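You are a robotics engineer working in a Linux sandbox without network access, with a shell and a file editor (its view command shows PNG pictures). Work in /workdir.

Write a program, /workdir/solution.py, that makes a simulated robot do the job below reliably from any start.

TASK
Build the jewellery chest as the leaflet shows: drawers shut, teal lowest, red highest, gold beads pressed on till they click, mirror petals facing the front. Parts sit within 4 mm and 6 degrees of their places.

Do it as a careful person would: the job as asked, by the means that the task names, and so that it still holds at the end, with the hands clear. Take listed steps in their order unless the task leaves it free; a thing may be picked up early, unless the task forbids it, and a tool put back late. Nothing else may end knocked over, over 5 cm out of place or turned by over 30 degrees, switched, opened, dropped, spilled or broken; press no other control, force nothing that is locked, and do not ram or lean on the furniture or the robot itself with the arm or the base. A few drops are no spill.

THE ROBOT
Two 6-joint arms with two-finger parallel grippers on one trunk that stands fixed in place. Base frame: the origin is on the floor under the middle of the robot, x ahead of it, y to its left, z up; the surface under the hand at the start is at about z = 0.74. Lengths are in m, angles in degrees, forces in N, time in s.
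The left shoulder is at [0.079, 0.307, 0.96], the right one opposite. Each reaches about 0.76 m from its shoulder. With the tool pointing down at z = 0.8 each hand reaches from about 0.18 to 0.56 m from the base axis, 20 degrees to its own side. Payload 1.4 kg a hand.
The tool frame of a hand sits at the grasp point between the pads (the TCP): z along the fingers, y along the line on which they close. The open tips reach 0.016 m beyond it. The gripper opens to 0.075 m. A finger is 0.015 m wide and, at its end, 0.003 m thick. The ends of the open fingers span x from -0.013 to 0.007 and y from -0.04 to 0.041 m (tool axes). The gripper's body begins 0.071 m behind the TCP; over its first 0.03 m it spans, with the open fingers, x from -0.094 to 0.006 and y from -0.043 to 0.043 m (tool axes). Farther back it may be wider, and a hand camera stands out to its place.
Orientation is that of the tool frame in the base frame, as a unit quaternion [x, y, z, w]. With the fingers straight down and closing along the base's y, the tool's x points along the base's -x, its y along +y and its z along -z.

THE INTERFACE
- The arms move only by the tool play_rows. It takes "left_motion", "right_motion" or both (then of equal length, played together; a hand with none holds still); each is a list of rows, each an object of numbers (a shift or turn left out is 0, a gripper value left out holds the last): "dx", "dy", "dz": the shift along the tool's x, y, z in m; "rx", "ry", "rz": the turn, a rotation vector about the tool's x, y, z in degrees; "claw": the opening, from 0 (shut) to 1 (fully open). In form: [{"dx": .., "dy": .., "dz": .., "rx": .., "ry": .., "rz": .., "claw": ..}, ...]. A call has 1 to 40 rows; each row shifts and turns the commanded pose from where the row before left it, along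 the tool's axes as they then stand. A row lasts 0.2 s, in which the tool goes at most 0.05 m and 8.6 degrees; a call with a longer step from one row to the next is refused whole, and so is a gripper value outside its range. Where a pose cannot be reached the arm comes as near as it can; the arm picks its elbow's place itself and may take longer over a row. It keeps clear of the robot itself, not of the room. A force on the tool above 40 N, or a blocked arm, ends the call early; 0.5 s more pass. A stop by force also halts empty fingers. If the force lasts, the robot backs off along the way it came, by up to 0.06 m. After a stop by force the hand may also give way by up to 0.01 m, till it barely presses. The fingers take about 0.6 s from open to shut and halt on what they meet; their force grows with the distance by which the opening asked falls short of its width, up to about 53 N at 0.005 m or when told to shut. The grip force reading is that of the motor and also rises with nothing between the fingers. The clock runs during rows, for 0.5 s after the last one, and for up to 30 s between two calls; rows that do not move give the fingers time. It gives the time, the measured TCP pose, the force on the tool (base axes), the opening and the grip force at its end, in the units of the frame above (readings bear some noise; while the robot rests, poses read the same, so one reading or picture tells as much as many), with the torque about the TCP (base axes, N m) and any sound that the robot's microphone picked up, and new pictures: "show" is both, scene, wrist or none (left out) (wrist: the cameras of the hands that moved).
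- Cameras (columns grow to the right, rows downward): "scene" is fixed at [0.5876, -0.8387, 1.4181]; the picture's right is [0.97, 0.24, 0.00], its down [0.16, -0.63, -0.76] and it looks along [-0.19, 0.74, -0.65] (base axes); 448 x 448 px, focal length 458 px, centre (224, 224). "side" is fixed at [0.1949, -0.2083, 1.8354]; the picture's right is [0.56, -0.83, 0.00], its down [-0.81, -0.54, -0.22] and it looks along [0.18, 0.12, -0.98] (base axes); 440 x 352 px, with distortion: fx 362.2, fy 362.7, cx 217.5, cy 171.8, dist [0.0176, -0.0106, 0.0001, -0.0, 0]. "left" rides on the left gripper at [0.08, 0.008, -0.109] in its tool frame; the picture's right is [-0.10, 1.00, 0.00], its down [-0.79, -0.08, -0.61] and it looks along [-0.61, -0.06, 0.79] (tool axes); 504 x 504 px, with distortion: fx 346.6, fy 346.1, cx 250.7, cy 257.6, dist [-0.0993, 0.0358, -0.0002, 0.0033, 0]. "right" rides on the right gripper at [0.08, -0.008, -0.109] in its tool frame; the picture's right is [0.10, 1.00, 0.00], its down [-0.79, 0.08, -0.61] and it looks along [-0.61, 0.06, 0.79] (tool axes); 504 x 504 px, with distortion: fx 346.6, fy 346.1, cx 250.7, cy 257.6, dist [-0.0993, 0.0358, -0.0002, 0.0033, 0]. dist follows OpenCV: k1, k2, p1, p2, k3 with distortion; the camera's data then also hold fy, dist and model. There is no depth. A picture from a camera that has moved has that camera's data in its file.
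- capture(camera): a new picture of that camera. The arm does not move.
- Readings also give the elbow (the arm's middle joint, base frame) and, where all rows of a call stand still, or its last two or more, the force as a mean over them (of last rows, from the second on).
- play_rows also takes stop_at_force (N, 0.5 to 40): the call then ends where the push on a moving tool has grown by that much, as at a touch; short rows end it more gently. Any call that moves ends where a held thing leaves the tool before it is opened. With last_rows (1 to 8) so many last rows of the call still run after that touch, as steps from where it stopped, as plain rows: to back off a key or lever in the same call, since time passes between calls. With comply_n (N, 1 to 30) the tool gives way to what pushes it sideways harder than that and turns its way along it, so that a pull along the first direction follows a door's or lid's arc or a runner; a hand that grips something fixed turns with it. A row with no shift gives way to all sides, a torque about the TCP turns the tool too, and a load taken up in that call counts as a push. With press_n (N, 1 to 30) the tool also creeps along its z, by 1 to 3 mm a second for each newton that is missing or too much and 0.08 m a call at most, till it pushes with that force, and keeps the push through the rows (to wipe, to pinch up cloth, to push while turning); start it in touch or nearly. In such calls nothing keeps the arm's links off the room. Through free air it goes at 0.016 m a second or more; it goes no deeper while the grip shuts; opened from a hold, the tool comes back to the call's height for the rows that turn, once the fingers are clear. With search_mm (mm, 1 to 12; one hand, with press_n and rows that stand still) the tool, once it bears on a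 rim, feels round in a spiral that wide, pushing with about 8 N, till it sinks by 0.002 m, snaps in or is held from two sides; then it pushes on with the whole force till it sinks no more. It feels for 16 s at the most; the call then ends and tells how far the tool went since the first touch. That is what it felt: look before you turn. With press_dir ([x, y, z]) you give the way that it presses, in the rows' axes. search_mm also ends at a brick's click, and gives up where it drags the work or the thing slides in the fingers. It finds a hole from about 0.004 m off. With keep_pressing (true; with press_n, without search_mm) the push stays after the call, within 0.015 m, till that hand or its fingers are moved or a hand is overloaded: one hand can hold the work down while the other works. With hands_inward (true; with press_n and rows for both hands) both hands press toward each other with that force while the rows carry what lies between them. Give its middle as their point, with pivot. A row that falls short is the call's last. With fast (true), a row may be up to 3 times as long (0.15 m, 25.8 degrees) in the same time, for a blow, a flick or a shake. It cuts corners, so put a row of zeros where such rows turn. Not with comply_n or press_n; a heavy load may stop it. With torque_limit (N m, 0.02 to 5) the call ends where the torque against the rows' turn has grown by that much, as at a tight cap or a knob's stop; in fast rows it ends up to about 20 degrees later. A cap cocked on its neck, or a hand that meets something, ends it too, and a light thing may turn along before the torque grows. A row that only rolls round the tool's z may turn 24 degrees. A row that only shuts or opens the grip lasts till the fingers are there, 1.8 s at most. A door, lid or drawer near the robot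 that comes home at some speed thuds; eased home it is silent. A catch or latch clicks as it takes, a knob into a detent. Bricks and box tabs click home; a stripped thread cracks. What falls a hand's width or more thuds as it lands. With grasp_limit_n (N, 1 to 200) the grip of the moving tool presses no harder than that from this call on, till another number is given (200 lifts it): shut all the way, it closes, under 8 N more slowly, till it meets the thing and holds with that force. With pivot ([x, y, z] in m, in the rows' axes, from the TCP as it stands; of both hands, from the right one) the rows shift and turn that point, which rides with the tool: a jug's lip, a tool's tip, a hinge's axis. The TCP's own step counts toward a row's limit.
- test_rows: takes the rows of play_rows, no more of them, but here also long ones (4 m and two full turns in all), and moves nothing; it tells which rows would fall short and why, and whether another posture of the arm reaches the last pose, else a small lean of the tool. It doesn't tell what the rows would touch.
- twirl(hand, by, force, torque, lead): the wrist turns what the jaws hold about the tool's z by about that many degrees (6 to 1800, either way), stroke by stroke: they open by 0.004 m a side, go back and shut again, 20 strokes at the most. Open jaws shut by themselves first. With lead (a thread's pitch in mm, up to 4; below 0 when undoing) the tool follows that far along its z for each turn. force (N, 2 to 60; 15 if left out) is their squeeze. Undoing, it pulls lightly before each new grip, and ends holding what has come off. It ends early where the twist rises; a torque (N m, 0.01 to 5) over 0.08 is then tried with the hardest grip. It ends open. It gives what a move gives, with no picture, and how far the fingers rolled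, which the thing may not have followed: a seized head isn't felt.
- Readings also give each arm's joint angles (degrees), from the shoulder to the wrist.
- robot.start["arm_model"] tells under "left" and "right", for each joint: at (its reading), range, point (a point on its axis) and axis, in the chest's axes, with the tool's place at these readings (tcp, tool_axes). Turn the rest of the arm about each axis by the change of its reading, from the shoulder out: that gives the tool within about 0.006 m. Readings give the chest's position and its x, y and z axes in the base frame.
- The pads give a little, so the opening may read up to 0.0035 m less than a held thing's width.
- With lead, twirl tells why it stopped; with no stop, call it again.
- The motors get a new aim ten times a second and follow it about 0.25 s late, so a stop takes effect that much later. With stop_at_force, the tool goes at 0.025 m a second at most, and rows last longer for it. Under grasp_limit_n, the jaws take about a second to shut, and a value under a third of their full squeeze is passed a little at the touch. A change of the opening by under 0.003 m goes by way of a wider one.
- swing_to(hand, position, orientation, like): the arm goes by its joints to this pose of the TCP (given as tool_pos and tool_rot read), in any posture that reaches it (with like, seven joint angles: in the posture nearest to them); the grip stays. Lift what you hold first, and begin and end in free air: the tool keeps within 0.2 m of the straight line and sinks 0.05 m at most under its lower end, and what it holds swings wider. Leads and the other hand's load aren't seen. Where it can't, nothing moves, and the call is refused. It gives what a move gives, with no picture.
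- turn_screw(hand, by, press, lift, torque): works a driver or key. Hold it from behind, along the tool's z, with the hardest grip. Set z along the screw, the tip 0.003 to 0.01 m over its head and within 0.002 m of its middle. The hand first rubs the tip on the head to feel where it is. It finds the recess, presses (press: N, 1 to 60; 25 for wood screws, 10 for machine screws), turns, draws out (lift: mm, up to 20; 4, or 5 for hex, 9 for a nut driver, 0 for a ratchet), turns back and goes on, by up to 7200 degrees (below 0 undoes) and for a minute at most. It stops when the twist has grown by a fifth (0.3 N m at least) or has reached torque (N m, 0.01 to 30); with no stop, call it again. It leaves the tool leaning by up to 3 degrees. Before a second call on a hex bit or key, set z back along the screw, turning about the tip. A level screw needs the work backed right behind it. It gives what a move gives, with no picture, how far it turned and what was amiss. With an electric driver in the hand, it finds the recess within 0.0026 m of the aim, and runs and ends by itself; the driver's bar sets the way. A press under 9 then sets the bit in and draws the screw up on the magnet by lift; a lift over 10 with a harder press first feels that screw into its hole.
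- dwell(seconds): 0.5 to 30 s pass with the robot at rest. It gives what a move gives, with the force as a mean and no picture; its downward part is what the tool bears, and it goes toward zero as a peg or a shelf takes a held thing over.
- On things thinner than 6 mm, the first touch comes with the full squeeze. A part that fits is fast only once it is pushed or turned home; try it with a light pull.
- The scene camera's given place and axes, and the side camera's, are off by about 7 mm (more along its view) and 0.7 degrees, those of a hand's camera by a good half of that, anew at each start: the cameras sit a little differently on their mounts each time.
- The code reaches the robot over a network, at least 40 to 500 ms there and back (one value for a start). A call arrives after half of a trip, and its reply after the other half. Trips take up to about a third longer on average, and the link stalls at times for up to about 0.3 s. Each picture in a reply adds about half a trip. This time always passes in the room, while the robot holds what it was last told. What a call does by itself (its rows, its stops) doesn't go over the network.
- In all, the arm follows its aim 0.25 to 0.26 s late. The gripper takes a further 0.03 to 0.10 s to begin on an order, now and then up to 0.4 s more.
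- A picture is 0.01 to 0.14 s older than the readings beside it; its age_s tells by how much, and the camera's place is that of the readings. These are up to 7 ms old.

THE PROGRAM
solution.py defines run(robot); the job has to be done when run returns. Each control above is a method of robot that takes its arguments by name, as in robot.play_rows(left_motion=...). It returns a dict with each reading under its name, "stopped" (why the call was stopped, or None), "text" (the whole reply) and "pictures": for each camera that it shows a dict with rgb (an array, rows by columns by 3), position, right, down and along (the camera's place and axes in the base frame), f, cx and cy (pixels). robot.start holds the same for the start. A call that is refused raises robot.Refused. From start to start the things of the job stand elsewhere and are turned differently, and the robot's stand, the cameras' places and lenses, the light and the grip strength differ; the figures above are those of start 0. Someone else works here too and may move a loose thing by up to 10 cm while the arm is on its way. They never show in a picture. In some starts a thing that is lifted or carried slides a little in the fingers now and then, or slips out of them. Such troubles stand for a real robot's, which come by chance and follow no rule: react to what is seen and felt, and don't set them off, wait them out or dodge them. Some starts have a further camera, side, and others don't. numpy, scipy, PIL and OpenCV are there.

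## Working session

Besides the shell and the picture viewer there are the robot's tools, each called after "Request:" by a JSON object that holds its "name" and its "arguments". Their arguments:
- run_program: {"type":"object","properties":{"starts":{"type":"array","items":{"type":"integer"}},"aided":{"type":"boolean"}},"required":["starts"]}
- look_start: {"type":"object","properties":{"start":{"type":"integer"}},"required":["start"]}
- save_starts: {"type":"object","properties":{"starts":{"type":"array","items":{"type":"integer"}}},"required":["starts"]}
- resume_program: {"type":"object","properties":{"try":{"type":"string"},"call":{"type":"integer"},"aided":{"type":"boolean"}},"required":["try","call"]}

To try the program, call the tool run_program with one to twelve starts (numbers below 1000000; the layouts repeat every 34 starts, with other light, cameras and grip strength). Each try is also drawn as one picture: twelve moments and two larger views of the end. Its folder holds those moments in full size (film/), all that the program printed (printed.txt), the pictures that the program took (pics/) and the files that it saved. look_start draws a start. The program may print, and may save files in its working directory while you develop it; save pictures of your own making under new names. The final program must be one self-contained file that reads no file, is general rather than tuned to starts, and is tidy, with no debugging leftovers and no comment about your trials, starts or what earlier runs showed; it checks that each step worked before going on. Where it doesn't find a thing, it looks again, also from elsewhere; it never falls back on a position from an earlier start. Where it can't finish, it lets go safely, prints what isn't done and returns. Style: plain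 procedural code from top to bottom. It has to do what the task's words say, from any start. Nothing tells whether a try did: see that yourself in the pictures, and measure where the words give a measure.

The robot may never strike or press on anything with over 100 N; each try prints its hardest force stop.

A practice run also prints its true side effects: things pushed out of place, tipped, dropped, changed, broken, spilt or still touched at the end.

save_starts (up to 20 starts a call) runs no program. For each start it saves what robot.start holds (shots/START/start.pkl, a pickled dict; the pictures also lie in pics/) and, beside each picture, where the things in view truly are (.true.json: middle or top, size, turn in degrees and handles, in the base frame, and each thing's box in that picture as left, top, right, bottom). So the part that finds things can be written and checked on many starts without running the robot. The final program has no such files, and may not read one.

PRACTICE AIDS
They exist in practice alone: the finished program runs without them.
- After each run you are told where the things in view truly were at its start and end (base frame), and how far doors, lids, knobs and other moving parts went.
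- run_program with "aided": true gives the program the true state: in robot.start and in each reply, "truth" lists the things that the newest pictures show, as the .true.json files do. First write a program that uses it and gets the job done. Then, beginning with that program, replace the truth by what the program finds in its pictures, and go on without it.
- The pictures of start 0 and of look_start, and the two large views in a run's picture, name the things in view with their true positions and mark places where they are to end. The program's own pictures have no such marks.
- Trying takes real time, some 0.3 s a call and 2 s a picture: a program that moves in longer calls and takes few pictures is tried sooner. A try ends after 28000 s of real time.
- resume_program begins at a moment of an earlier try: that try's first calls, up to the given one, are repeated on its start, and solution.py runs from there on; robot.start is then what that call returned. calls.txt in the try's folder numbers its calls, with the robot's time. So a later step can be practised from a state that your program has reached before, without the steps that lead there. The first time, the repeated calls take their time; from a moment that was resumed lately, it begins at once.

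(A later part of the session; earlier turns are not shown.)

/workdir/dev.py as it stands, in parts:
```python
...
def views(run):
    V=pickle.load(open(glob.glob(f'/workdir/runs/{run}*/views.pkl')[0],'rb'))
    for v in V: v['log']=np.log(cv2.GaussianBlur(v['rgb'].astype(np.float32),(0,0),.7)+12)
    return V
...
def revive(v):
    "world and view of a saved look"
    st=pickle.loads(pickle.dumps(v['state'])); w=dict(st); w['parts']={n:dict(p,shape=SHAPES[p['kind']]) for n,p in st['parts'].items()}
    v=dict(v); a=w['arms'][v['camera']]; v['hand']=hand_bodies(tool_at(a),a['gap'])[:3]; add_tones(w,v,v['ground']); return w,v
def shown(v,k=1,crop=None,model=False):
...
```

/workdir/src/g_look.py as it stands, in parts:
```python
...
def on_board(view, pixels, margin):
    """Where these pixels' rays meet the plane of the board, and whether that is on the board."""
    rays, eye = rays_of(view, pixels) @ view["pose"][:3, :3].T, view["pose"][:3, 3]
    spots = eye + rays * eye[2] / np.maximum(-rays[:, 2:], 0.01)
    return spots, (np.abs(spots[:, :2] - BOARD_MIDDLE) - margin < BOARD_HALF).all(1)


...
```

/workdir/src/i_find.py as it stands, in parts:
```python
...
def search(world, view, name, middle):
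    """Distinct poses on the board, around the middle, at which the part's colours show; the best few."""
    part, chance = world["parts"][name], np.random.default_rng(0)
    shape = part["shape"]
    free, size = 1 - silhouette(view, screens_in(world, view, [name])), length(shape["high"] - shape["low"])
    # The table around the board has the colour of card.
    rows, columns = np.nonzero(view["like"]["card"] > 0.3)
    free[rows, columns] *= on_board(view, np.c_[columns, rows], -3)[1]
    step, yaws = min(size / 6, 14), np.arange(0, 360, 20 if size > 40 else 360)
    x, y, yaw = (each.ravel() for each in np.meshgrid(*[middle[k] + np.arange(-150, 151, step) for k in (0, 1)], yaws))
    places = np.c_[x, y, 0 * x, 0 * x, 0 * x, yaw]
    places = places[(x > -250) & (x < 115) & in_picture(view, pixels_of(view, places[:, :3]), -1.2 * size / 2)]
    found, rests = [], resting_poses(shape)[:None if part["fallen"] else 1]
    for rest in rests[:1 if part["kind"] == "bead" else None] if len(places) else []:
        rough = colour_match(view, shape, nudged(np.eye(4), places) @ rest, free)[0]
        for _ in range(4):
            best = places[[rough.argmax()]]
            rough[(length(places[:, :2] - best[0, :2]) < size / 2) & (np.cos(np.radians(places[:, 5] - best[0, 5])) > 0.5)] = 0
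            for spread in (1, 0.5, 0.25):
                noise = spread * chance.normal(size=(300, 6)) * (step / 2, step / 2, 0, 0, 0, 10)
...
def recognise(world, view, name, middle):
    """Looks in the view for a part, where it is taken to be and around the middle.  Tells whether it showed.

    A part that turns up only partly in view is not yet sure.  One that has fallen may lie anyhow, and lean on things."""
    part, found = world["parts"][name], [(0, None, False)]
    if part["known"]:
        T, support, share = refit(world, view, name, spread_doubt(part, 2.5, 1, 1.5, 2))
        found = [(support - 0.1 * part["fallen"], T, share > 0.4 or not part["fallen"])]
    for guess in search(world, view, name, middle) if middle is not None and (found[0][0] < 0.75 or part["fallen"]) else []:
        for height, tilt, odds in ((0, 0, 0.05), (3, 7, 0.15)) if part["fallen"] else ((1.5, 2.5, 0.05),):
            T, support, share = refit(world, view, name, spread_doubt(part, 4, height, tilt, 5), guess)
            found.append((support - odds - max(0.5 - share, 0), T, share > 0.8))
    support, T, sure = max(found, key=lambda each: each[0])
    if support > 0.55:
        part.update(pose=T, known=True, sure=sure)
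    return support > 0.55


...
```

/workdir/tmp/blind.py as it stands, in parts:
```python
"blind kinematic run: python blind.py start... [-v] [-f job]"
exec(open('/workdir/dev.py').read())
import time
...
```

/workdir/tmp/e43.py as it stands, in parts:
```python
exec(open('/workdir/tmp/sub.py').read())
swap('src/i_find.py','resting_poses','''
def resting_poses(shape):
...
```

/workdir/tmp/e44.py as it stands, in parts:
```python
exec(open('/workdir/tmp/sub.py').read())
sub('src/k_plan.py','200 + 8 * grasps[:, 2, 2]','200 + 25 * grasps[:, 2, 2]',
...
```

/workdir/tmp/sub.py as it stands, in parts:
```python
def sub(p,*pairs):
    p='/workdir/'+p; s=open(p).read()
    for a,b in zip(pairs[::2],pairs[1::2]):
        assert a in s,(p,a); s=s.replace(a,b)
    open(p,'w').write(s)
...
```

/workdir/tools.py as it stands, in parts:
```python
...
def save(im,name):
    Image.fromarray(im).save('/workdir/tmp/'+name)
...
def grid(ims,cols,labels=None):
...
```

```bash
cd /workdir && for s in 0 1 2 3; do echo "--- $s"; grep -E "=====|DROP|FOUND|LOST|plan |CARRIED|drag|< pick|< hand_over|< put|< seat|!!|< grip|set_down" runs/038_start$s/log.txt | cut -c1-150; done
```

```text
--- 0
77 ===== first side panel
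77 plan first side panel 2.4s [('right', 0, 0, 95, 0.5, 0.0, -0.9, 5)] 
  106 DROP first side panel T[2.4 43.4 60 0.1 -0.2 -0.2]
117 < put False cpu 4.3
277 FOUND first side panel [-181.3 -502.5 13.1] up [-0.1 1 0.1] view 31
277 plan first side panel 4.5s [('right', 0, 9, 116, 0.0, -1.0, 0.3, 29), ('left', -24, 0, 14, -0.7, 0.0, 0.7, 5), ('right', 0, 0, 95, 1.0, 0.0, -0.3,
297 < pick False 
324 FOUND first side panel [-88.3 -398.4 8.9] up [-0.2 1 -0.1] view 34
324 plan first side panel 1.2s [('right', 0, 15, -9, 0.0, -1.0, 0.0, 29), ('left', 0, 0, 95, 0.9, 0.0, -0.5, 5)] 
340 < pick False 
468 FOUND first side panel [98.6 -68.7 9.5] up [0 1 0] view 47
468 plan first side panel 0.9s None 
468 > drag first side panel
468 < drag False 
468 ===== second side panel
468 plan second side panel 1.3s [('left', -24, 0, 95, 0.7, 0.0, -0.7, 5), ('right', 24, 0, 95, -1.0, 0.0, -0.3, 5)] 
 506 DROP second side panel T[-97.4 238.9 146.4 28.3 -3.3 -85]
 507 !! None ['heard: thud']
508 < hand_over False 
514 FOUND second side panel [-43.6 242.2 5.1] up [0.1 -1 0.1] view 49
514 plan second side panel 1.0s None 
514 > drag second side panel
564 FOUND second side panel [-39.5 268.8 2.5] up [0 -1 0] view 50
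564 plan second side panel 1.2s [('left', 0, -15, -8, 0.0, 1.0, 0.0, 29), ('right', 0, 0, 95, -0.3, 0.0, -1.0, 5)] 
632 < put False 
632 plan second side panel 0.9s [('right', 0, 0, 95, -0.3, -0.0, -1.0, 4)] 
639 < put False 
639 plan second side panel 0.8s [('right', 0, 0, 95, -0.3, -0.0, -1.0, 4)] 
808 < put False cpu 21.7
808 plan second side panel 0.8s [('right', -1, 0, 94, -0.3, 0.0, -1.0, 4)] 
962 < put False cpu 41.1
962 > set_down second side panel
--- 1
66 ===== first short petal
66 plan first short petal 3.7s [('right', 0, 0, 27, 0.0, 0.0, -1.0, 5)] 
112 DROP first short petal T[24.7 -35.8 218.1 1.1 -0.8 -89.2]
113 !! None ['heard: thud']
114 CARRIED first short petal None view 10
118 > set_down first short petal
  130 !! None ['right hand out of reach, approached as far as the arm can: row 3 (row 3: joint 4 at its end (1 is at the shoulder); short by 0.01 m an
264 LOST first short petal [-259.6 -45.2 2.5] up [0 -1 0] view 26
264 ===== second short petal
264 plan second short petal 2.3s [('right', 0, -4, 31, 0.0, 0.5, -0.9, 26)] 
294 DROP second short petal T[16.6 37.6 214.4 -0.3 0.3 -89.4]
296 !! None ['heard: thud']
298 CARRIED second short petal None view 27
298 > set_down second short petal
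334 FOUND second short petal [-144.8 -452.5 -5.4] up [0 -1 0.2] view 29
334 ===== tall petal
334 plan tall petal 2.6s [('right', 0, -2, 28, 0.0, 0.3, -1.0, 42)] 
374 DROP tall petal T[21.4 4 217.7 1 -0.2 -89.1]
375 !! None ['heard: thud']
377 CARRIED tall petal None view 30
380 > set_down tall petal
541 LOST tall petal [-132.4 -60.9 11.8] up [-0.1 -0.6 0.8] view 46
--- 2
63 ===== first bead
63 plan first bead 2.2s [('right', 6, 0, 11, -0.6, 0.0, -0.8, 17)] 
92 DROP first bead T[-114.3 -2.6 34.6 -0.1 -89.1 0.4]
98 CARRIED first bead None view 10
101 > set_down first bead
179 FOUND first bead [-115.5 -1.8 8.8] up [-1 0 0] view 17
179 ===== second bead
179 plan second bead 2.1s [('right', -1, 0, 12, 0.3, 0.0, -1.0, 17)] 
206 DROP second bead T[-99.4 7.1 96.6 101.5 -41.6 -101.2]
234 FOUND second bead [-115.8 -23.8 8.9] up [-1 0 0] view 21
234 plan second bead 5.1s None 
234 > drag second bead
323 FOUND second bead [-114.6 -26 8.9] up [-1 0 0] view 24
323 plan second bead 9.6s None 
323 > drag second bead
416 FOUND second bead [-195.3 -1.1 8.8] up [-1 0 0] view 27
416 plan second bead 4.4s [('right', 12, 0, 0, -1.0, 0.0, -0.0, 17)] 
456 CARRIED second bead True view 30
462 > set_down second bead
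507 FOUND second bead [-79.2 -359.9 8.8] up [-1 0 0] view 33
507 ===== third bead
507 plan third bead 3.9s [('right', 1, 0, 12, -0.3, 0.0, -1.0, 17)] 
542 DROP third bead T[-106.2 1.6 114.8 -0.2 -90.3 -0.9]
546 !! None ['heard: thud']
547 CARRIED third bead None view 34
547 > set_down third bead
606 FOUND third bead [-63.9 -13.7 7.5] up [0 0 -1] view 38
--- 3
65 ===== top
65 plan top 1.9s [('left', 18, -33, 30, 0.0, 0.3, -1.0, 18), ('right', -22, 44, 6, 1.0, -0.3, 0.0, 11)] 
 99 DROP top T[-25.9 35.6 159.6 -80.5 -16.2 122.1]
102 < hand_over False 
296 LOST top [-6.4 74.2 19.9] up [0.2 0 -1] view 26
296 ===== teal drawer
296 plan teal drawer 1.9s [('right', 18, -38, 34, 0.0, 0.0, -1.0, 3)] 
325 DROP teal drawer T[-99.4 -2.5 38.2 -0.4 0.7 0.4]
328 CARRIED teal drawer None view 27
328 > set_down teal drawer
354 FOUND teal drawer [-94.1 -197.2 0] up [0 0 1] view 28
354 ===== purple drawer
354 plan purple drawer 1.8s [('right', -21, 0, 23, 0.6, 0.0, -0.8, 6)] 
401 CARRIED purple drawer True view 31
401 DROP purple drawer T[-97.8 -1.1 60.5 0.4 2.1 0.1]
406 > set_down purple drawer
538 FOUND purple drawer [-97.8 -8 2.2] up [0.4 0 0.9] view 41
538 ===== red drawer
538 plan red drawer 2.0s [('right', -21, 0, 23, 0.6, 0.0, -0.8, 6)] 
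575 DROP red drawer T[-99.2 -0.5 96.2 -0.1 0.9 0.4]
578 CARRIED red drawer None view 42
579 > set_down red drawer
720 LOST red drawer [8 -367.2 2.9] up [0 0 1] view 58
```

```bash
cd /workdir && ls -la --time-style=full-iso runs/038_start0/ runs/038_start1/ | cut -c30- | head -30; cat > tmp/t64.py <<'E'
exec(open('/workdir/dev.py').read())
run=sys.argv[1]; V=views(run); ims=[]
for k in sys.argv[2:]:
    im=np.ascontiguousarray(cv2.resize(shown(V[int(k)],1),(400,400),interpolation=cv2.INTER_AREA)); cv2.putText(im,k,(3,14),0,.5,(255,255,0)); ims.append(im)
save(grid(ims,4),'b1.png')
E
python tmp/t64.py 038_start0 18 19 20 31 34 47 49 50; sed -n '/DROP first side/,/FOUND/p' runs/038_start0/log.txt | grep -v "^ *[0-9]* fit" | head -40
```

```text
 4096 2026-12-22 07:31:00.573055074 +0000 .
 4096 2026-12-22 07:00:51.056992711 +0000 ..
 6319 1970-01-01 00:00:00.000000000 +0000 calls.txt
    5 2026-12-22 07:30:23.824818063 +0000 check.pkl
 4096 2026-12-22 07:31:00.449055070 +0000 film
95279 1970-01-01 00:00:00.000000000 +0000 film.png
29102 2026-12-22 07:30:13.878018864 +0000 log.txt
 4096 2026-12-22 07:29:56.965816043 +0000 pics
   59 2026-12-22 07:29:57.497052900 +0000 printed.txt
17910 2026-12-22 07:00:50.826149091 +0000 solution.py
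79237 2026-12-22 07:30:23.821053808 +0000 views.pkl



 4096 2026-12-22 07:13:47.421019467 +0000 .
 4096 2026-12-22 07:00:51.056992711 +0000 ..
 3449 1970-01-01 00:00:00.000000000 +0000 calls.txt
    5 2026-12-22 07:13:22.996251335 +0000 check.pkl
 4096 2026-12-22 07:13:47.361019465 +0000 film
98999 1970-01-01 00:00:00.000000000 +0000 film.png
14568 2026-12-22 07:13:19.005018488 +0000 log.txt
 4096 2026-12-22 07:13:16.855495702 +0000 pics
   80 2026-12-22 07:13:19.005018488 +0000 printed.txt
17910 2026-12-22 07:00:51.065708125 +0000 solution.py
48683 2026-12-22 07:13:22.985018625 +0000 views.pkl
  106 DROP first side panel T[2.4 43.4 60 0.1 -0.2 -0.2]
  110 travel FAILED left
  117 look#15 l  [1.2 0.7 0.8 0.1 0 0.1]
 117 < take_aim False cpu 3.6
117 < put False cpu 4.3
117 > find first side panel
 124 look#16 r  [-0.5 1.2 0.3 0 -0.1 0.1]
 142 look#17 l  [0.4 0.8 0.2 0.1 0 0.1]
 159 look#18 r  [0.3 -0.8 0.2 -0.1 0 -0.2]
 170 look#19 r  [0.7 -1.4 0.3 -0.2 0 -0.1]
 182 look#20 r  [-0.5 1.9 -0.3 0.2 0 0.3]
 194 look#21 r  [0.2 -0.1 0.8 0 0 0]
 206 look#22 r  [-0.1 0.3 -0.3 0 -0.2 0.1]
 211 look#23 r  [-0.5 -0.1 -0.6 0 0 -0.2]
 220 look#24 l  [-0.1 -0.3 -0.4 -0.2 0.1 -0.1]
 226 look#25 l  [0.1 -0.1 -0.2 0 0 0.1]
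 238 look#26 r  [-0.3 -1.8 0.1 0.1 -0.1 -0.2]
 245 look#27 r  [-1 -0.3 -0.3 0 0 -0.1]
 253 look#28 l  [-1.1 -0.8 0 0.1 -0.2 0]
 258 look#29 l  [0.3 -0.4 0.8 0.1 0.1 0]
 266 look#30 r  [0.4 0.3 -0.4 -0.1 -0.1 0.1]
 277 look#31 r  [0.2 -0.5 -0.1 0.2 0 0.1]
277 FOUND first side panel [-181.3 -502.5 13.1] up [-0.1 1 0.1] view 31
```

View /workdir/tmp/b1.png

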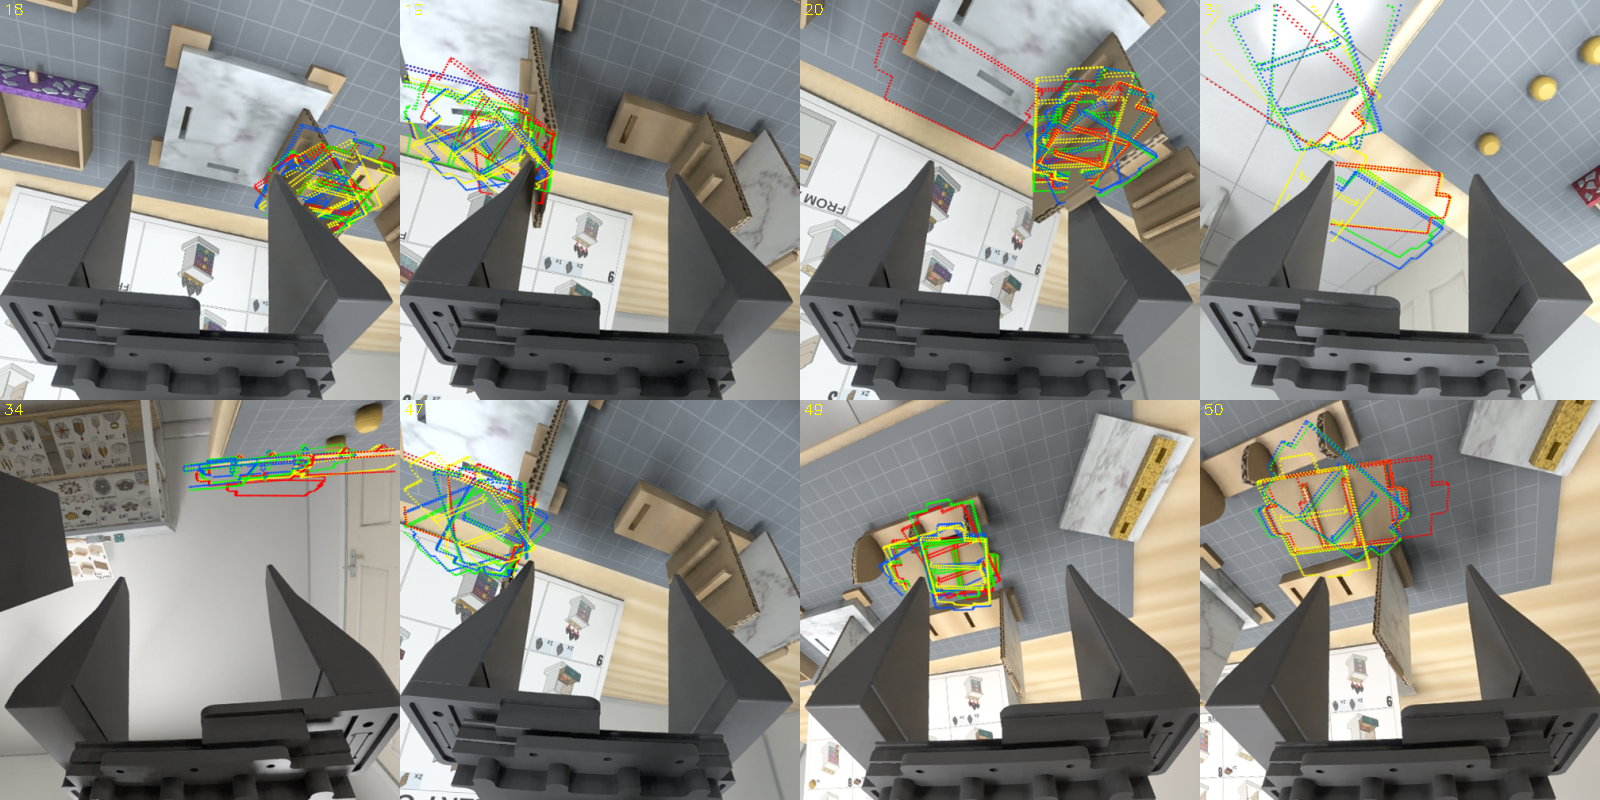

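```bash
cd /workdir && cat > tmp/t65.py <<'E'
exec(open('/workdir/dev.py').read())
ims=[]; cache={}
for a in sys.argv[1:]:
    run,k=a.split(':'); V=cache.setdefault(run,None) or views(run); cache[run]=V
    im=np.ascontiguousarray(cv2.resize((255*(V[int(k)]['rgb']/255.)**.7).astype(np.uint8)[:400],(400,317),interpolation=cv2.INTER_AREA)); cv2.putText(im,a[4:],(3,14),0,.5,(255,0,0)); ims.append(im)
save(grid(ims,4),'b1.png')
E
python tmp/t65.py 038_start1:13 038_start1:28 038_start1:33 038_start2:17 038_start2:21 038_start2:24 038_start3:10 038_start3:11 038_start3:28 038_start3:34 038_start3:41 038_start3:45; sed -n '/^564 plan/,/^808/p' runs/038_start0/log.txt | cut -c1-130 | head -50; python - <<'E'
exec(open('/workdir/dev.py').read())
for s in (0,1,2,3):
    V=views('038_start%d'%s); v=V[-1]
    for t in v['truth'] or []:
        if t['tilt']>2 : print(s,t['name'],t['centre'],t['yaw'],t['tilt'])
E
```

```text
564 plan second side panel 1.2s [('left', 0, -15, -8, 0.0, 1.0, 0.0, 29), ('right', 0, 0, 95, -0.3, 0.0, -1.0, 5)] 
564 > pick second side panel
 584 stroke l [-1.4 0.7 -0.9 -0.3 0.3 -0.1] 
 584 look#51 l  [-0.5 -1.5 0.6 -0.3 0.2 -0.2]
 584 fit 51 side [0 -0.3 1.5 0.1 -0.1 0.1] 0.94
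 584 > grip second side panel 51.00
  587 stroke l [0.1 1.1 0.3 -0.1 -0.2 0.3] 
  589 claw left 0.00 -> 28.70
591 > hand_over second side panel
 604 look#52 r UNPLACED None
 604 fit 52 side [2.3 -1.5 -0.3 0.6 -0.2 -0.1] 0.96
 612 stroke r [3 0.6 2.1 0.3 0 -0.3] 
 613 stroke r [0.3 0.1 0.8 -0.3 -0.5 0] 
 613 look#53 r UNPLACED None
 613 fit 53 side [-2.1 1.3 1.5 0 0.3 -0.5] 0.88
 613 > grip second side panel 31.00
  616 stroke r [-0.7 0.2 0.4 0.2 -0.3 0] 
  618 claw right 0.00 -> 4.40
 618 > let_go left 50.70
  620 claw left 50.70 -> 51.10
622 > put second side panel T[1.5 -44 22 0 0 180]
 629 stroke r [13.7 48.5 22.4 11.3 -4.9 0.6] 
632 < put False 
632 plan second side panel 0.9s [('right', 0, 0, 95, -0.3, -0.0, -1.0, 4)] 
632 > put second side panel T[1.5 -44 22 0 0 180]
 637 stroke r [12.2 38 18.9 8.9 -4.2 1.2] 
639 < put False 
639 plan second side panel 0.8s [('right', 0, 0, 95, -0.3, -0.0, -1.0, 4)] 
639 > put second side panel T[1.5 -44 22 0 0 180]
 644 stroke r [-1.4 1.1 -3.8 0.2 0.5 -0.2] 
 647 stroke r [-1.6 0.1 -1.9 -0.1 -0.2 0.2] 
 647 > take_aim second side panel T[1.5 -44 22 0 0 180]
  647 look#54 r  [0.7 -0.3 -0.2 0 0 -0.1]
  647 fit 54 plinth [0 -0.3 0 0 0 0.1] 0.37
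  654 look#55 l  [0.9 1.1 0.5 0 0.1 0]
  654 fit 55 plinth [-0.7 -0.3 0 0 -0.1 0] 0.60
  660 look#56 l  [-1.8 -0.9 -1 0 0 -0.1]
  660 fit 56 plinth [-0.5 -0.4 -0.1 0 -0.2 0] 0.72
  660 fit 55 56 side [0.2 1.1 1.5 0.1 -0.1 -1] 0.87
 664 stroke r [-0.7 0.5 6.5 0.1 -0.3 0.1] 
 666 stroke r [1.3 -2.5 3.9 -0.8 -0.4 0] 
 667 stroke r [0.3 -1.7 3.2 -0.2 0.1 0] 
 669 stroke r [0.1 -1.2 2.7 -0.1 -0.1 -0.1] 
 671 stroke r [0.2 -1.1 2.6 0.2 -0.4 -0.1] 
 671 > peck second side panel T[1.5 -44 22 0 0 180] arr
  673 stroke r [-0.1 -0.8 6.8 0 -0.7 0.3]  tip [1.3 -0.8 6.8]
  673 > rub right [0 0 -1] -3
  678 stroke r [2.1 -0.7 6.8 -0.1 -1.4 0.3]  tip [4.8 -0.9 6.8]
  678 > rub right [0 0 -1] -3
  683 stroke r [0.3 -1 6.5 -0.1 -1.8 0.1]  tip [3.6 -1.2 6.6]
0 chest side panel [0.519, -0.123, 0.776] -3.0 90
0 chest back panel [0.64, 0.096, 0.786] 180.0 96
0 teal chest drawer [0.403, -0.315, 0.765] -90.0 90
0 purple chest drawer [0.533, -0.315, 0.765] -90.0 90
0 red chest drawer [0.533, -0.445, 0.765] -90.0 90
1 teal chest drawer [0.353, -0.265, 0.765] -90.0 90
1 purple chest drawer [0.483, -0.265, 0.765] -90.0 90
1 red chest drawer [0.483, -0.395, 0.765] -90.0 90
1 tall crest petal [0.428, -0.083, 0.781] -125.0 90
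1 short crest petal [0.444, -0.122, 0.774] -125.0 90
1 short crest petal [0.437, -0.071, 0.774] -74.0 90
2 teal chest drawer [0.403, -0.265, 0.765] -90.0 90
2 purple chest drawer [0.533, -0.265, 0.765] -90.0 90
2 red chest drawer [0.533, -0.395, 0.765] -90.0 90
2 gold drawer bead [0.397, -0.097, 0.757] 89.0 90
2 gold drawer bead [0.439, -0.114, 0.755] 117.0 180
2 gold drawer bead [0.424, -0.459, 0.757] -164.0 90
3 marble chest top [0.462, -0.013, 0.778] 68.0 16
3 teal chest drawer [0.415, -0.27, 0.765] -12.0 90
3 purple chest drawer [0.42, -0.11, 0.776] -96.0 114
3 red chest drawer [0.414, -0.099, 0.805] -94.0 116
```

View /workdir/tmp/b1.png

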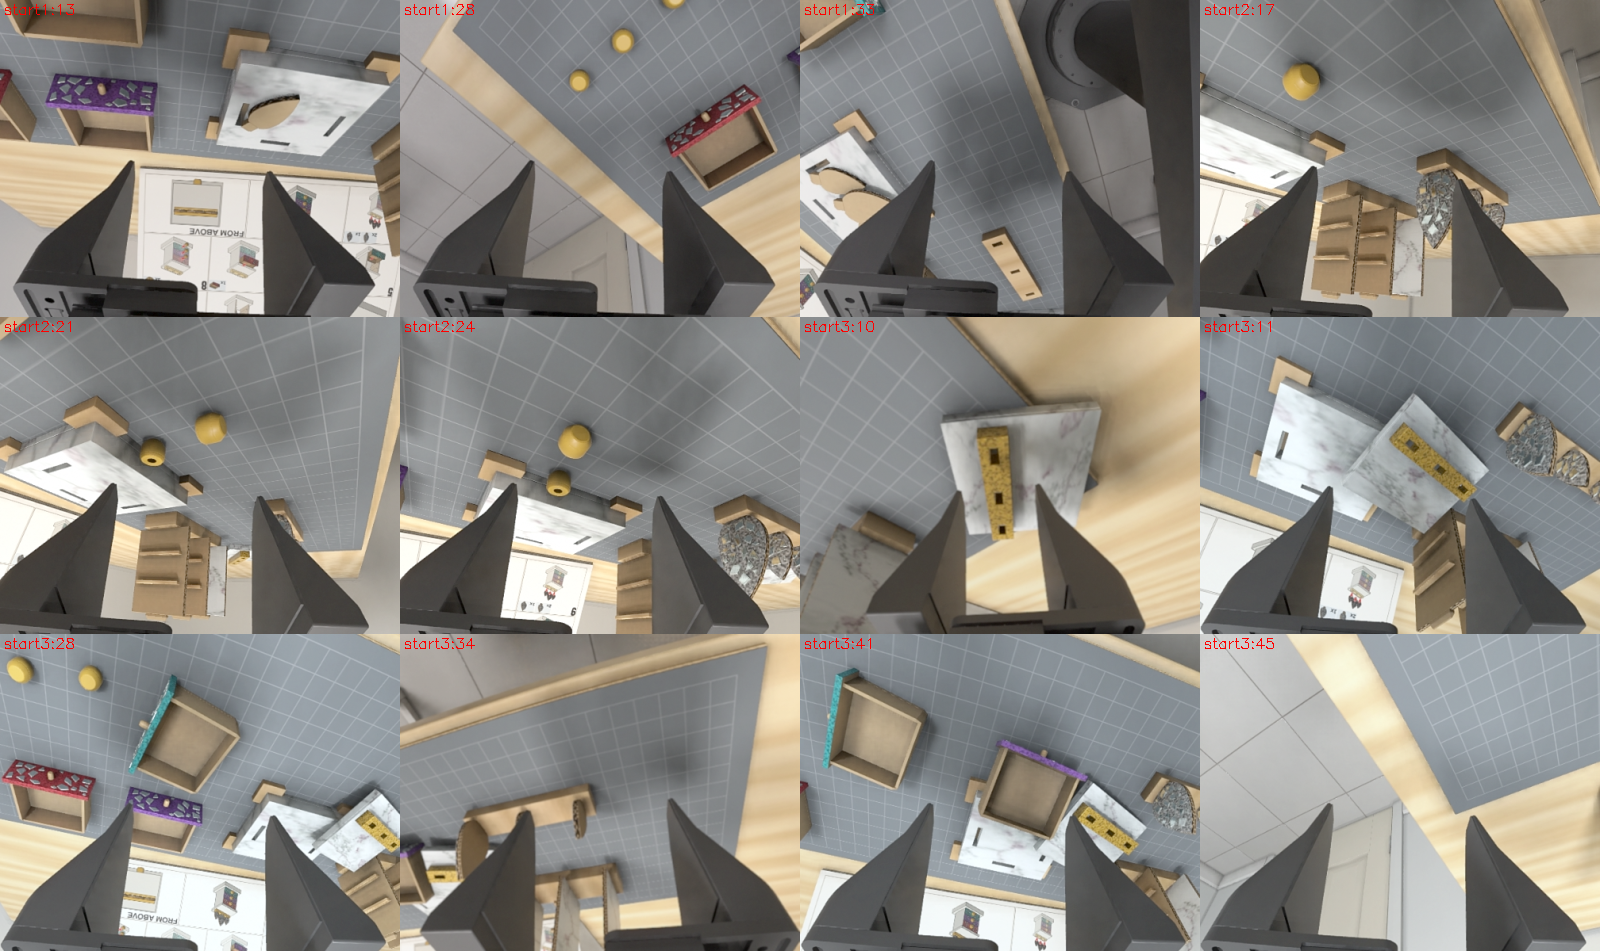

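```bash
cd /workdir && python - <<'E'
exec(open('/workdir/tmp/sub.py').read())
sub('src/i_find.py','''    free[rows, columns] *= on_board(view, np.c_[columns, rows], -3)[1]
''','''    free[rows, columns] *= on_board(view, np.c_[columns, rows], -3)[1]
    rows, columns = np.mgrid[:free.shape[0]:6, :free.shape[1]:6]
    on_table = on_board(view, np.c_[columns.ravel(), rows.ravel()], (40, 110 if name == "top" else 30))[1]
    free *= cv2.resize(on_table.reshape(rows.shape).astype(np.float32), free.shape[::-1])
''','''    if support > 0.55:
        part.update(pose=T, known=True, sure=sure)
    return support > 0.55''','''    if support > 0.55:
        part.update(pose=T, known=True, sure=sure)
    return support > 0.55''')
E
cat > tmp/t66.py <<'E'
exec(open('/workdir/dev.py').read())
import time
for run,name,ks in (('038_start0','first side panel',(31,34,47)),('038_start0','second side panel',(49,50)),('038_start1','second short petal',(28,29)),('037_start148','tall petal',(84,)),('038_start2','second bead',(21,)),('038_start3','teal drawer',(28,))):
    V=views(run)
    for k in ks:
        w,v=revive(V[k]); p=w['parts'][name]; p.update(fallen=True,known=False,holder=None); t=time.time(); F=[]
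        _r=refit
        def refit(*a): r=_r(*a); F.append(r[1:]); return r
        r=recognise(w,v,name,on_board(v,np.array([[250,130.]]),0)[0][0]); refit=_r
        print(run,k,name,r,p['pose'][:3,3].round(),np.array(sorted(F)[-1:]),'%.0fs'%(time.time()-t))
for run in ('037_start140','037_start163','037_start153'):
    V=views(run)
    for k in (6,7):
        w,v=revive(V[k]); p=w['parts']['top']; p.update(known=False); print(run,k,recognise(w,v,'top',np.array([-30,380,0.])),p['pose'][:3,3].round(),p['sure'])
E
OMP_NUM_THREADS=1 python tmp/t66.py; python mk.py; python tmp/lint.py | grep undefined; (OMP_NUM_THREADS=1 python tmp/blind.py 1 > tmp/f1.txt 2>&1 &  OMP_NUM_THREADS=1 python tmp/blind.py 12 > tmp/f2.txt 2>&1; wait); cat tmp/f1.txt tmp/f2.txt
```

```text
038_start0 31 first side panel False [ 66. -65.   9.] [[0.51 0.93]] 3s
038_start0 34 first side panel False [-181. -502.   13.] [] 1s
038_start0 47 first side panel True [ 98. -73.   9.] [[0.92 0.48]] 5s
038_start0 49 second side panel True [-44. 242.   5.] [[0.87 0.96]] 10s
038_start0 50 second side panel True [-39. 269.   2.] [[0.97 1.  ]] 10s
038_start1 28 second short petal False [ -48. -342.   10.] [[0.34 0.6 ]] 4s
038_start1 29 second short petal False [ -48. -342.   10.] [] 1s
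037_start148 84 tall petal True [-86. -15.   3.] [[0.97 0.97]] 5s
038_start2 21 second bead True [-116.  -23.    9.] [[0.88 0.86]] 9s
038_start3 28 teal drawer True [ -94. -197.    0.] [[0.93 1.  ]] 11s
037_start140 6 True [-125.  357.    0.] False
037_start140 7 True [-125.  357.    0.] True
037_start163 6 True [-65. 392.   0.] True
037_start163 7 False [-65. 392.   0.] True
037_start153 6 False [-30. 380.   0.] False
037_start153 7 True [-147.  366.   -1.] True
undefined RESUME in run
1 [ 453. -100.  748.] [-393.  100.  212.] robot 949s looks 87 cpu {'travel': 64, 'viewpoint': 59, 'plan': 37, 'steady': 4}
   second side panel  ok r[-24 0 95] l[24 0 95] 1s | look_aslant FAILED
12 [553. 100. 748.] [-493. -100.  212.] robot 875s looks 87 cpu {'travel': 53, 'viewpoint': 48, 'plan': 32, 'steady': 5}
   back panel         ok l[24 0 95] r[-24 0 52] l[0 1 122] 4s | look_aslant FAILED
```

Request:
{"name": "run_program", "arguments": {"starts": [174,182,197,187]}}

```text
start 174: the program ran to its end; ended at 1313 s after 574 calls; force stops 0; side effects: none; picture: runs/039_start174/film.png
truly, at the start (base frame, m): chest side panel middle [0.58, -0.018, 0.816], turned 0.0 degrees; chest side panel middle [0.58, 0.04, 0.816], turned 0.0 degrees; chest back panel middle [0.58, 0.101, 0.816], turned 0.0 degrees; marble chest top middle [0.427, 0.206, 0.759], turned 27.0 degrees; teal chest drawer middle [0.453, -0.315, 0.765], turned -90.0 degrees; purple chest drawer middle [0.583, -0.315, 0.765], turned -90.0 degrees; red chest drawer middle [0.583, -0.445, 0.765], turned -90.0 degrees; tall crest petal middle [0.441, -0.016, 0.791], turned 0.0 degrees; short crest petal middle [0.44, 0.042, 0.779], turned 0.0 degrees; short crest petal middle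 [0.44, 0.1, 0.779], turned 0.0 degrees; gold drawer bead middle [0.445, -0.415, 0.755], turned -90.0 degrees; gold drawer bead middle [0.445, -0.465, 0.755], turned -90.0 degrees; gold drawer bead middle [0.445, -0.515, 0.755], turned -90.0 degrees
truly, at the end (base frame, m): chest side panel middle [0.556, -0.11, 0.82], turned 0.0 degrees; chest side panel middle [0.556, -0.19, 0.82], turned -180.0 degrees; chest back panel middle [0.591, -0.15, 0.82], turned 90.0 degrees; marble chest top middle [0.557, -0.15, 0.889], turned -90.0 degrees; teal chest drawer middle [0.545, -0.15, 0.787], turned -90.0 degrees; purple chest drawer middle [0.545, -0.151, 0.823], turned -90.0 degrees; red chest drawer middle [0.545, -0.151, 0.859], turned -90.0 degrees; tall crest petal middle [0.573, -0.151, 0.929], turned -91.0 degrees; short crest petal middle [0.573, -0.186, 0.917], turned -91.0 degrees; short crest petal middle [0.573, -0.114, 0.917], turned -89.0 degrees; gold drawer bead middle [0.505, -0.151, 0.823], turned -90.0 degrees; gold drawer bead middle [0.505, -0.15, 0.787], turned -90.0 degrees; gold drawer bead middle [0.505, -0.151, 0.859], turned 90.0 degrees
The chest is built.

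start 182: the program ran to its end; ended at 1438 s after 650 calls; force stops 0; side effects: none; picture: runs/039_start182/film.png
truly, at the start (base frame, m): chest side panel middle [0.58, 0.232, 0.816], turned 0.0 degrees; chest side panel middle [0.58, 0.29, 0.816], turned 0.0 degrees; chest back panel middle [0.58, 0.351, 0.816], turned 0.0 degrees; marble chest top middle [0.417, 0.435, 0.759], turned -28.0 degrees; teal chest drawer middle [0.453, -0.065, 0.765], turned -90.0 degrees; purple chest drawer middle [0.583, -0.065, 0.765], turned -90.0 degrees; red chest drawer middle [0.583, -0.195, 0.765], turned -90.0 degrees; tall crest petal middle [0.441, 0.234, 0.791], turned 0.0 degrees; short crest petal middle [0.44, 0.292, 0.779], turned 0.0 degrees; short crest petal middle [0.44, 0.35, 0.779], turned 0.0 degrees; gold drawer bead middle [0.425, -0.156, 0.755], turned -13.0 degrees; gold drawer bead middle [0.445, -0.215, 0.755], turned -90.0 degrees; gold drawer bead middle [0.442, -0.277, 0.755], turned 85.0 degrees
truly, at the end (base frame, m): chest side panel middle [0.556, 0.14, 0.82], turned 0.0 degrees; chest side panel middle [0.556, 0.06, 0.82], turned -180.0 degrees; chest back panel middle [0.592, 0.1, 0.82], turned -90.0 degrees; marble chest top middle [0.558, 0.1, 0.889], turned -90.0 degrees; teal chest drawer middle [0.545, 0.1, 0.787], turned -90.0 degrees; purple chest drawer middle [0.546, 0.1, 0.823], turned -90.0 degrees; red chest drawer middle [0.546, 0.099, 0.859], turned -90.0 degrees; tall crest petal middle [0.574, 0.099, 0.929], turned -89.0 degrees; short crest petal middle [0.574, 0.063, 0.917], turned -90.0 degrees; short crest petal middle [0.574, 0.136, 0.917], turned -90.0 degrees; gold drawer bead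 middle [0.505, 0.099, 0.787], turned 90.0 degrees; gold drawer bead middle [0.505, 0.1, 0.823], turned 90.0 degrees; gold drawer bead middle [0.505, 0.099, 0.859], turned -90.0 degrees
The chest is built.

start 197: the program ran to its end; ended at 1515 s after 608 calls; force stops 0; side effects: none; picture: runs/039_start197/film.png
truly, at the start (base frame, m): chest side panel middle [0.48, 0.031, 0.816], turned 0.0 degrees; chest side panel middle [0.48, 0.089, 0.816], turned 0.0 degrees; chest back panel middle [0.48, 0.151, 0.816], turned 0.0 degrees; marble chest top middle [0.388, 0.29, 0.759], turned 146.0 degrees; teal chest drawer middle [0.353, -0.265, 0.765], turned -90.0 degrees; purple chest drawer middle [0.483, -0.265, 0.765], turned -90.0 degrees; red chest drawer middle [0.483, -0.395, 0.765], turned -90.0 degrees; tall crest petal middle [0.341, 0.034, 0.791], turned 0.0 degrees; short crest petal middle [0.34, 0.092, 0.779], turned 0.0 degrees; short crest petal middle [0.34, 0.15, 0.779], turned 0.0 degrees; gold drawer bead middle [0.345, -0.365, 0.755], turned -90.0 degrees; gold drawer bead middle [0.358, -0.419, 0.755], turned 100.0 degrees; gold drawer bead middle [0.345, -0.465, 0.755], turned -90.0 degrees; grey project board middle [0.405, -0.1, 0.753], turned -90.0 degrees; marble chest plinth middle [0.453, -0.1, 0.759], turned -90.0 degrees
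truly, at the end (base frame, m): chest side panel middle [0.456, -0.06, 0.82], turned 0.0 degrees; chest side panel middle [0.456, -0.14, 0.82], turned -180.0 degrees; chest back panel middle [0.491, -0.1, 0.82], turned 90.0 degrees; marble chest top middle [0.457, -0.1, 0.889], turned -90.0 degrees; teal chest drawer middle [0.445, -0.1, 0.787], turned -90.0 degrees; purple chest drawer middle [0.444, -0.099, 0.823], turned -90.0 degrees; red chest drawer middle [0.445, -0.099, 0.859], turned -90.0 degrees; tall crest petal middle [0.472, -0.1, 0.929], turned -90.0 degrees; short crest petal middle [0.473, -0.136, 0.917], turned -89.0 degrees; short crest petal middle [0.473, -0.063, 0.917], turned -90.0 degrees; gold drawer bead middle [0.404, -0.1, 0.787], turned 90.0 degrees; gold drawer bead middle [0.405, -0.1, 0.859], turned 90.0 degrees; gold drawer bead middle [0.404, -0.1, 0.823], turned 90.0 degrees
The chest is built.

start 187: the program ran to its end; ended at 1584 s after 707 calls; force stops 0; side effects: none; picture: runs/039_start187/film.png
truly, at the start (base frame, m): chest side panel middle [0.53, 0.131, 0.816], turned 0.0 degrees; chest side panel middle [0.53, 0.189, 0.816], turned 0.0 degrees; chest back panel middle [0.53, 0.251, 0.816], turned 0.0 degrees; marble chest top middle [0.361, 0.359, 0.759], turned -53.0 degrees; teal chest drawer middle [0.403, -0.165, 0.765], turned -90.0 degrees; purple chest drawer middle [0.533, -0.165, 0.765], turned -90.0 degrees; red chest drawer middle [0.533, -0.295, 0.765], turned -90.0 degrees; tall crest petal middle [0.391, 0.134, 0.791], turned 0.0 degrees; short crest petal middle [0.39, 0.192, 0.779], turned 0.0 degrees; short crest petal middle [0.39, 0.25, 0.779], turned 0.0 degrees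; gold drawer bead middle [0.41, -0.267, 0.755], turned 120.0 degrees; gold drawer bead middle [0.395, -0.315, 0.755], turned -90.0 degrees; gold drawer bead middle [0.395, -0.365, 0.755], turned -90.0 degrees; grey project board middle [0.455, 0.0, 0.753], turned -90.0 degrees; marble chest plinth middle [0.503, 0.0, 0.759], turned -90.0 degrees
truly, at the end (base frame, m): chest side panel middle [0.507, 0.04, 0.82], turned 0.0 degrees; chest side panel middle [0.507, -0.041, 0.82], turned -180.0 degrees; chest back panel middle [0.542, -0.001, 0.82], turned -90.0 degrees; marble chest top middle [0.508, -0.001, 0.889], turned -90.0 degrees; teal chest drawer middle [0.496, -0.001, 0.787], turned -90.0 degrees; purple chest drawer middle [0.496, -0.001, 0.823], turned -90.0 degrees; red chest drawer middle [0.496, -0.002, 0.859], turned -90.0 degrees; tall crest petal middle [0.524, -0.001, 0.929], turned -89.0 degrees; short crest petal middle [0.524, -0.037, 0.917], turned -88.0 degrees; short crest petal middle [0.524, 0.036, 0.917], turned -90.0 degrees; gold drawer bead middle [0.456, -0.001, 0.823], turned 90.0 degrees; gold drawer bead middle [0.456, -0.002, 0.859], turned 84.0 degrees; gold drawer bead middle [0.456, -0.001, 0.787], turned 90.0 degrees
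The chest is built.
```

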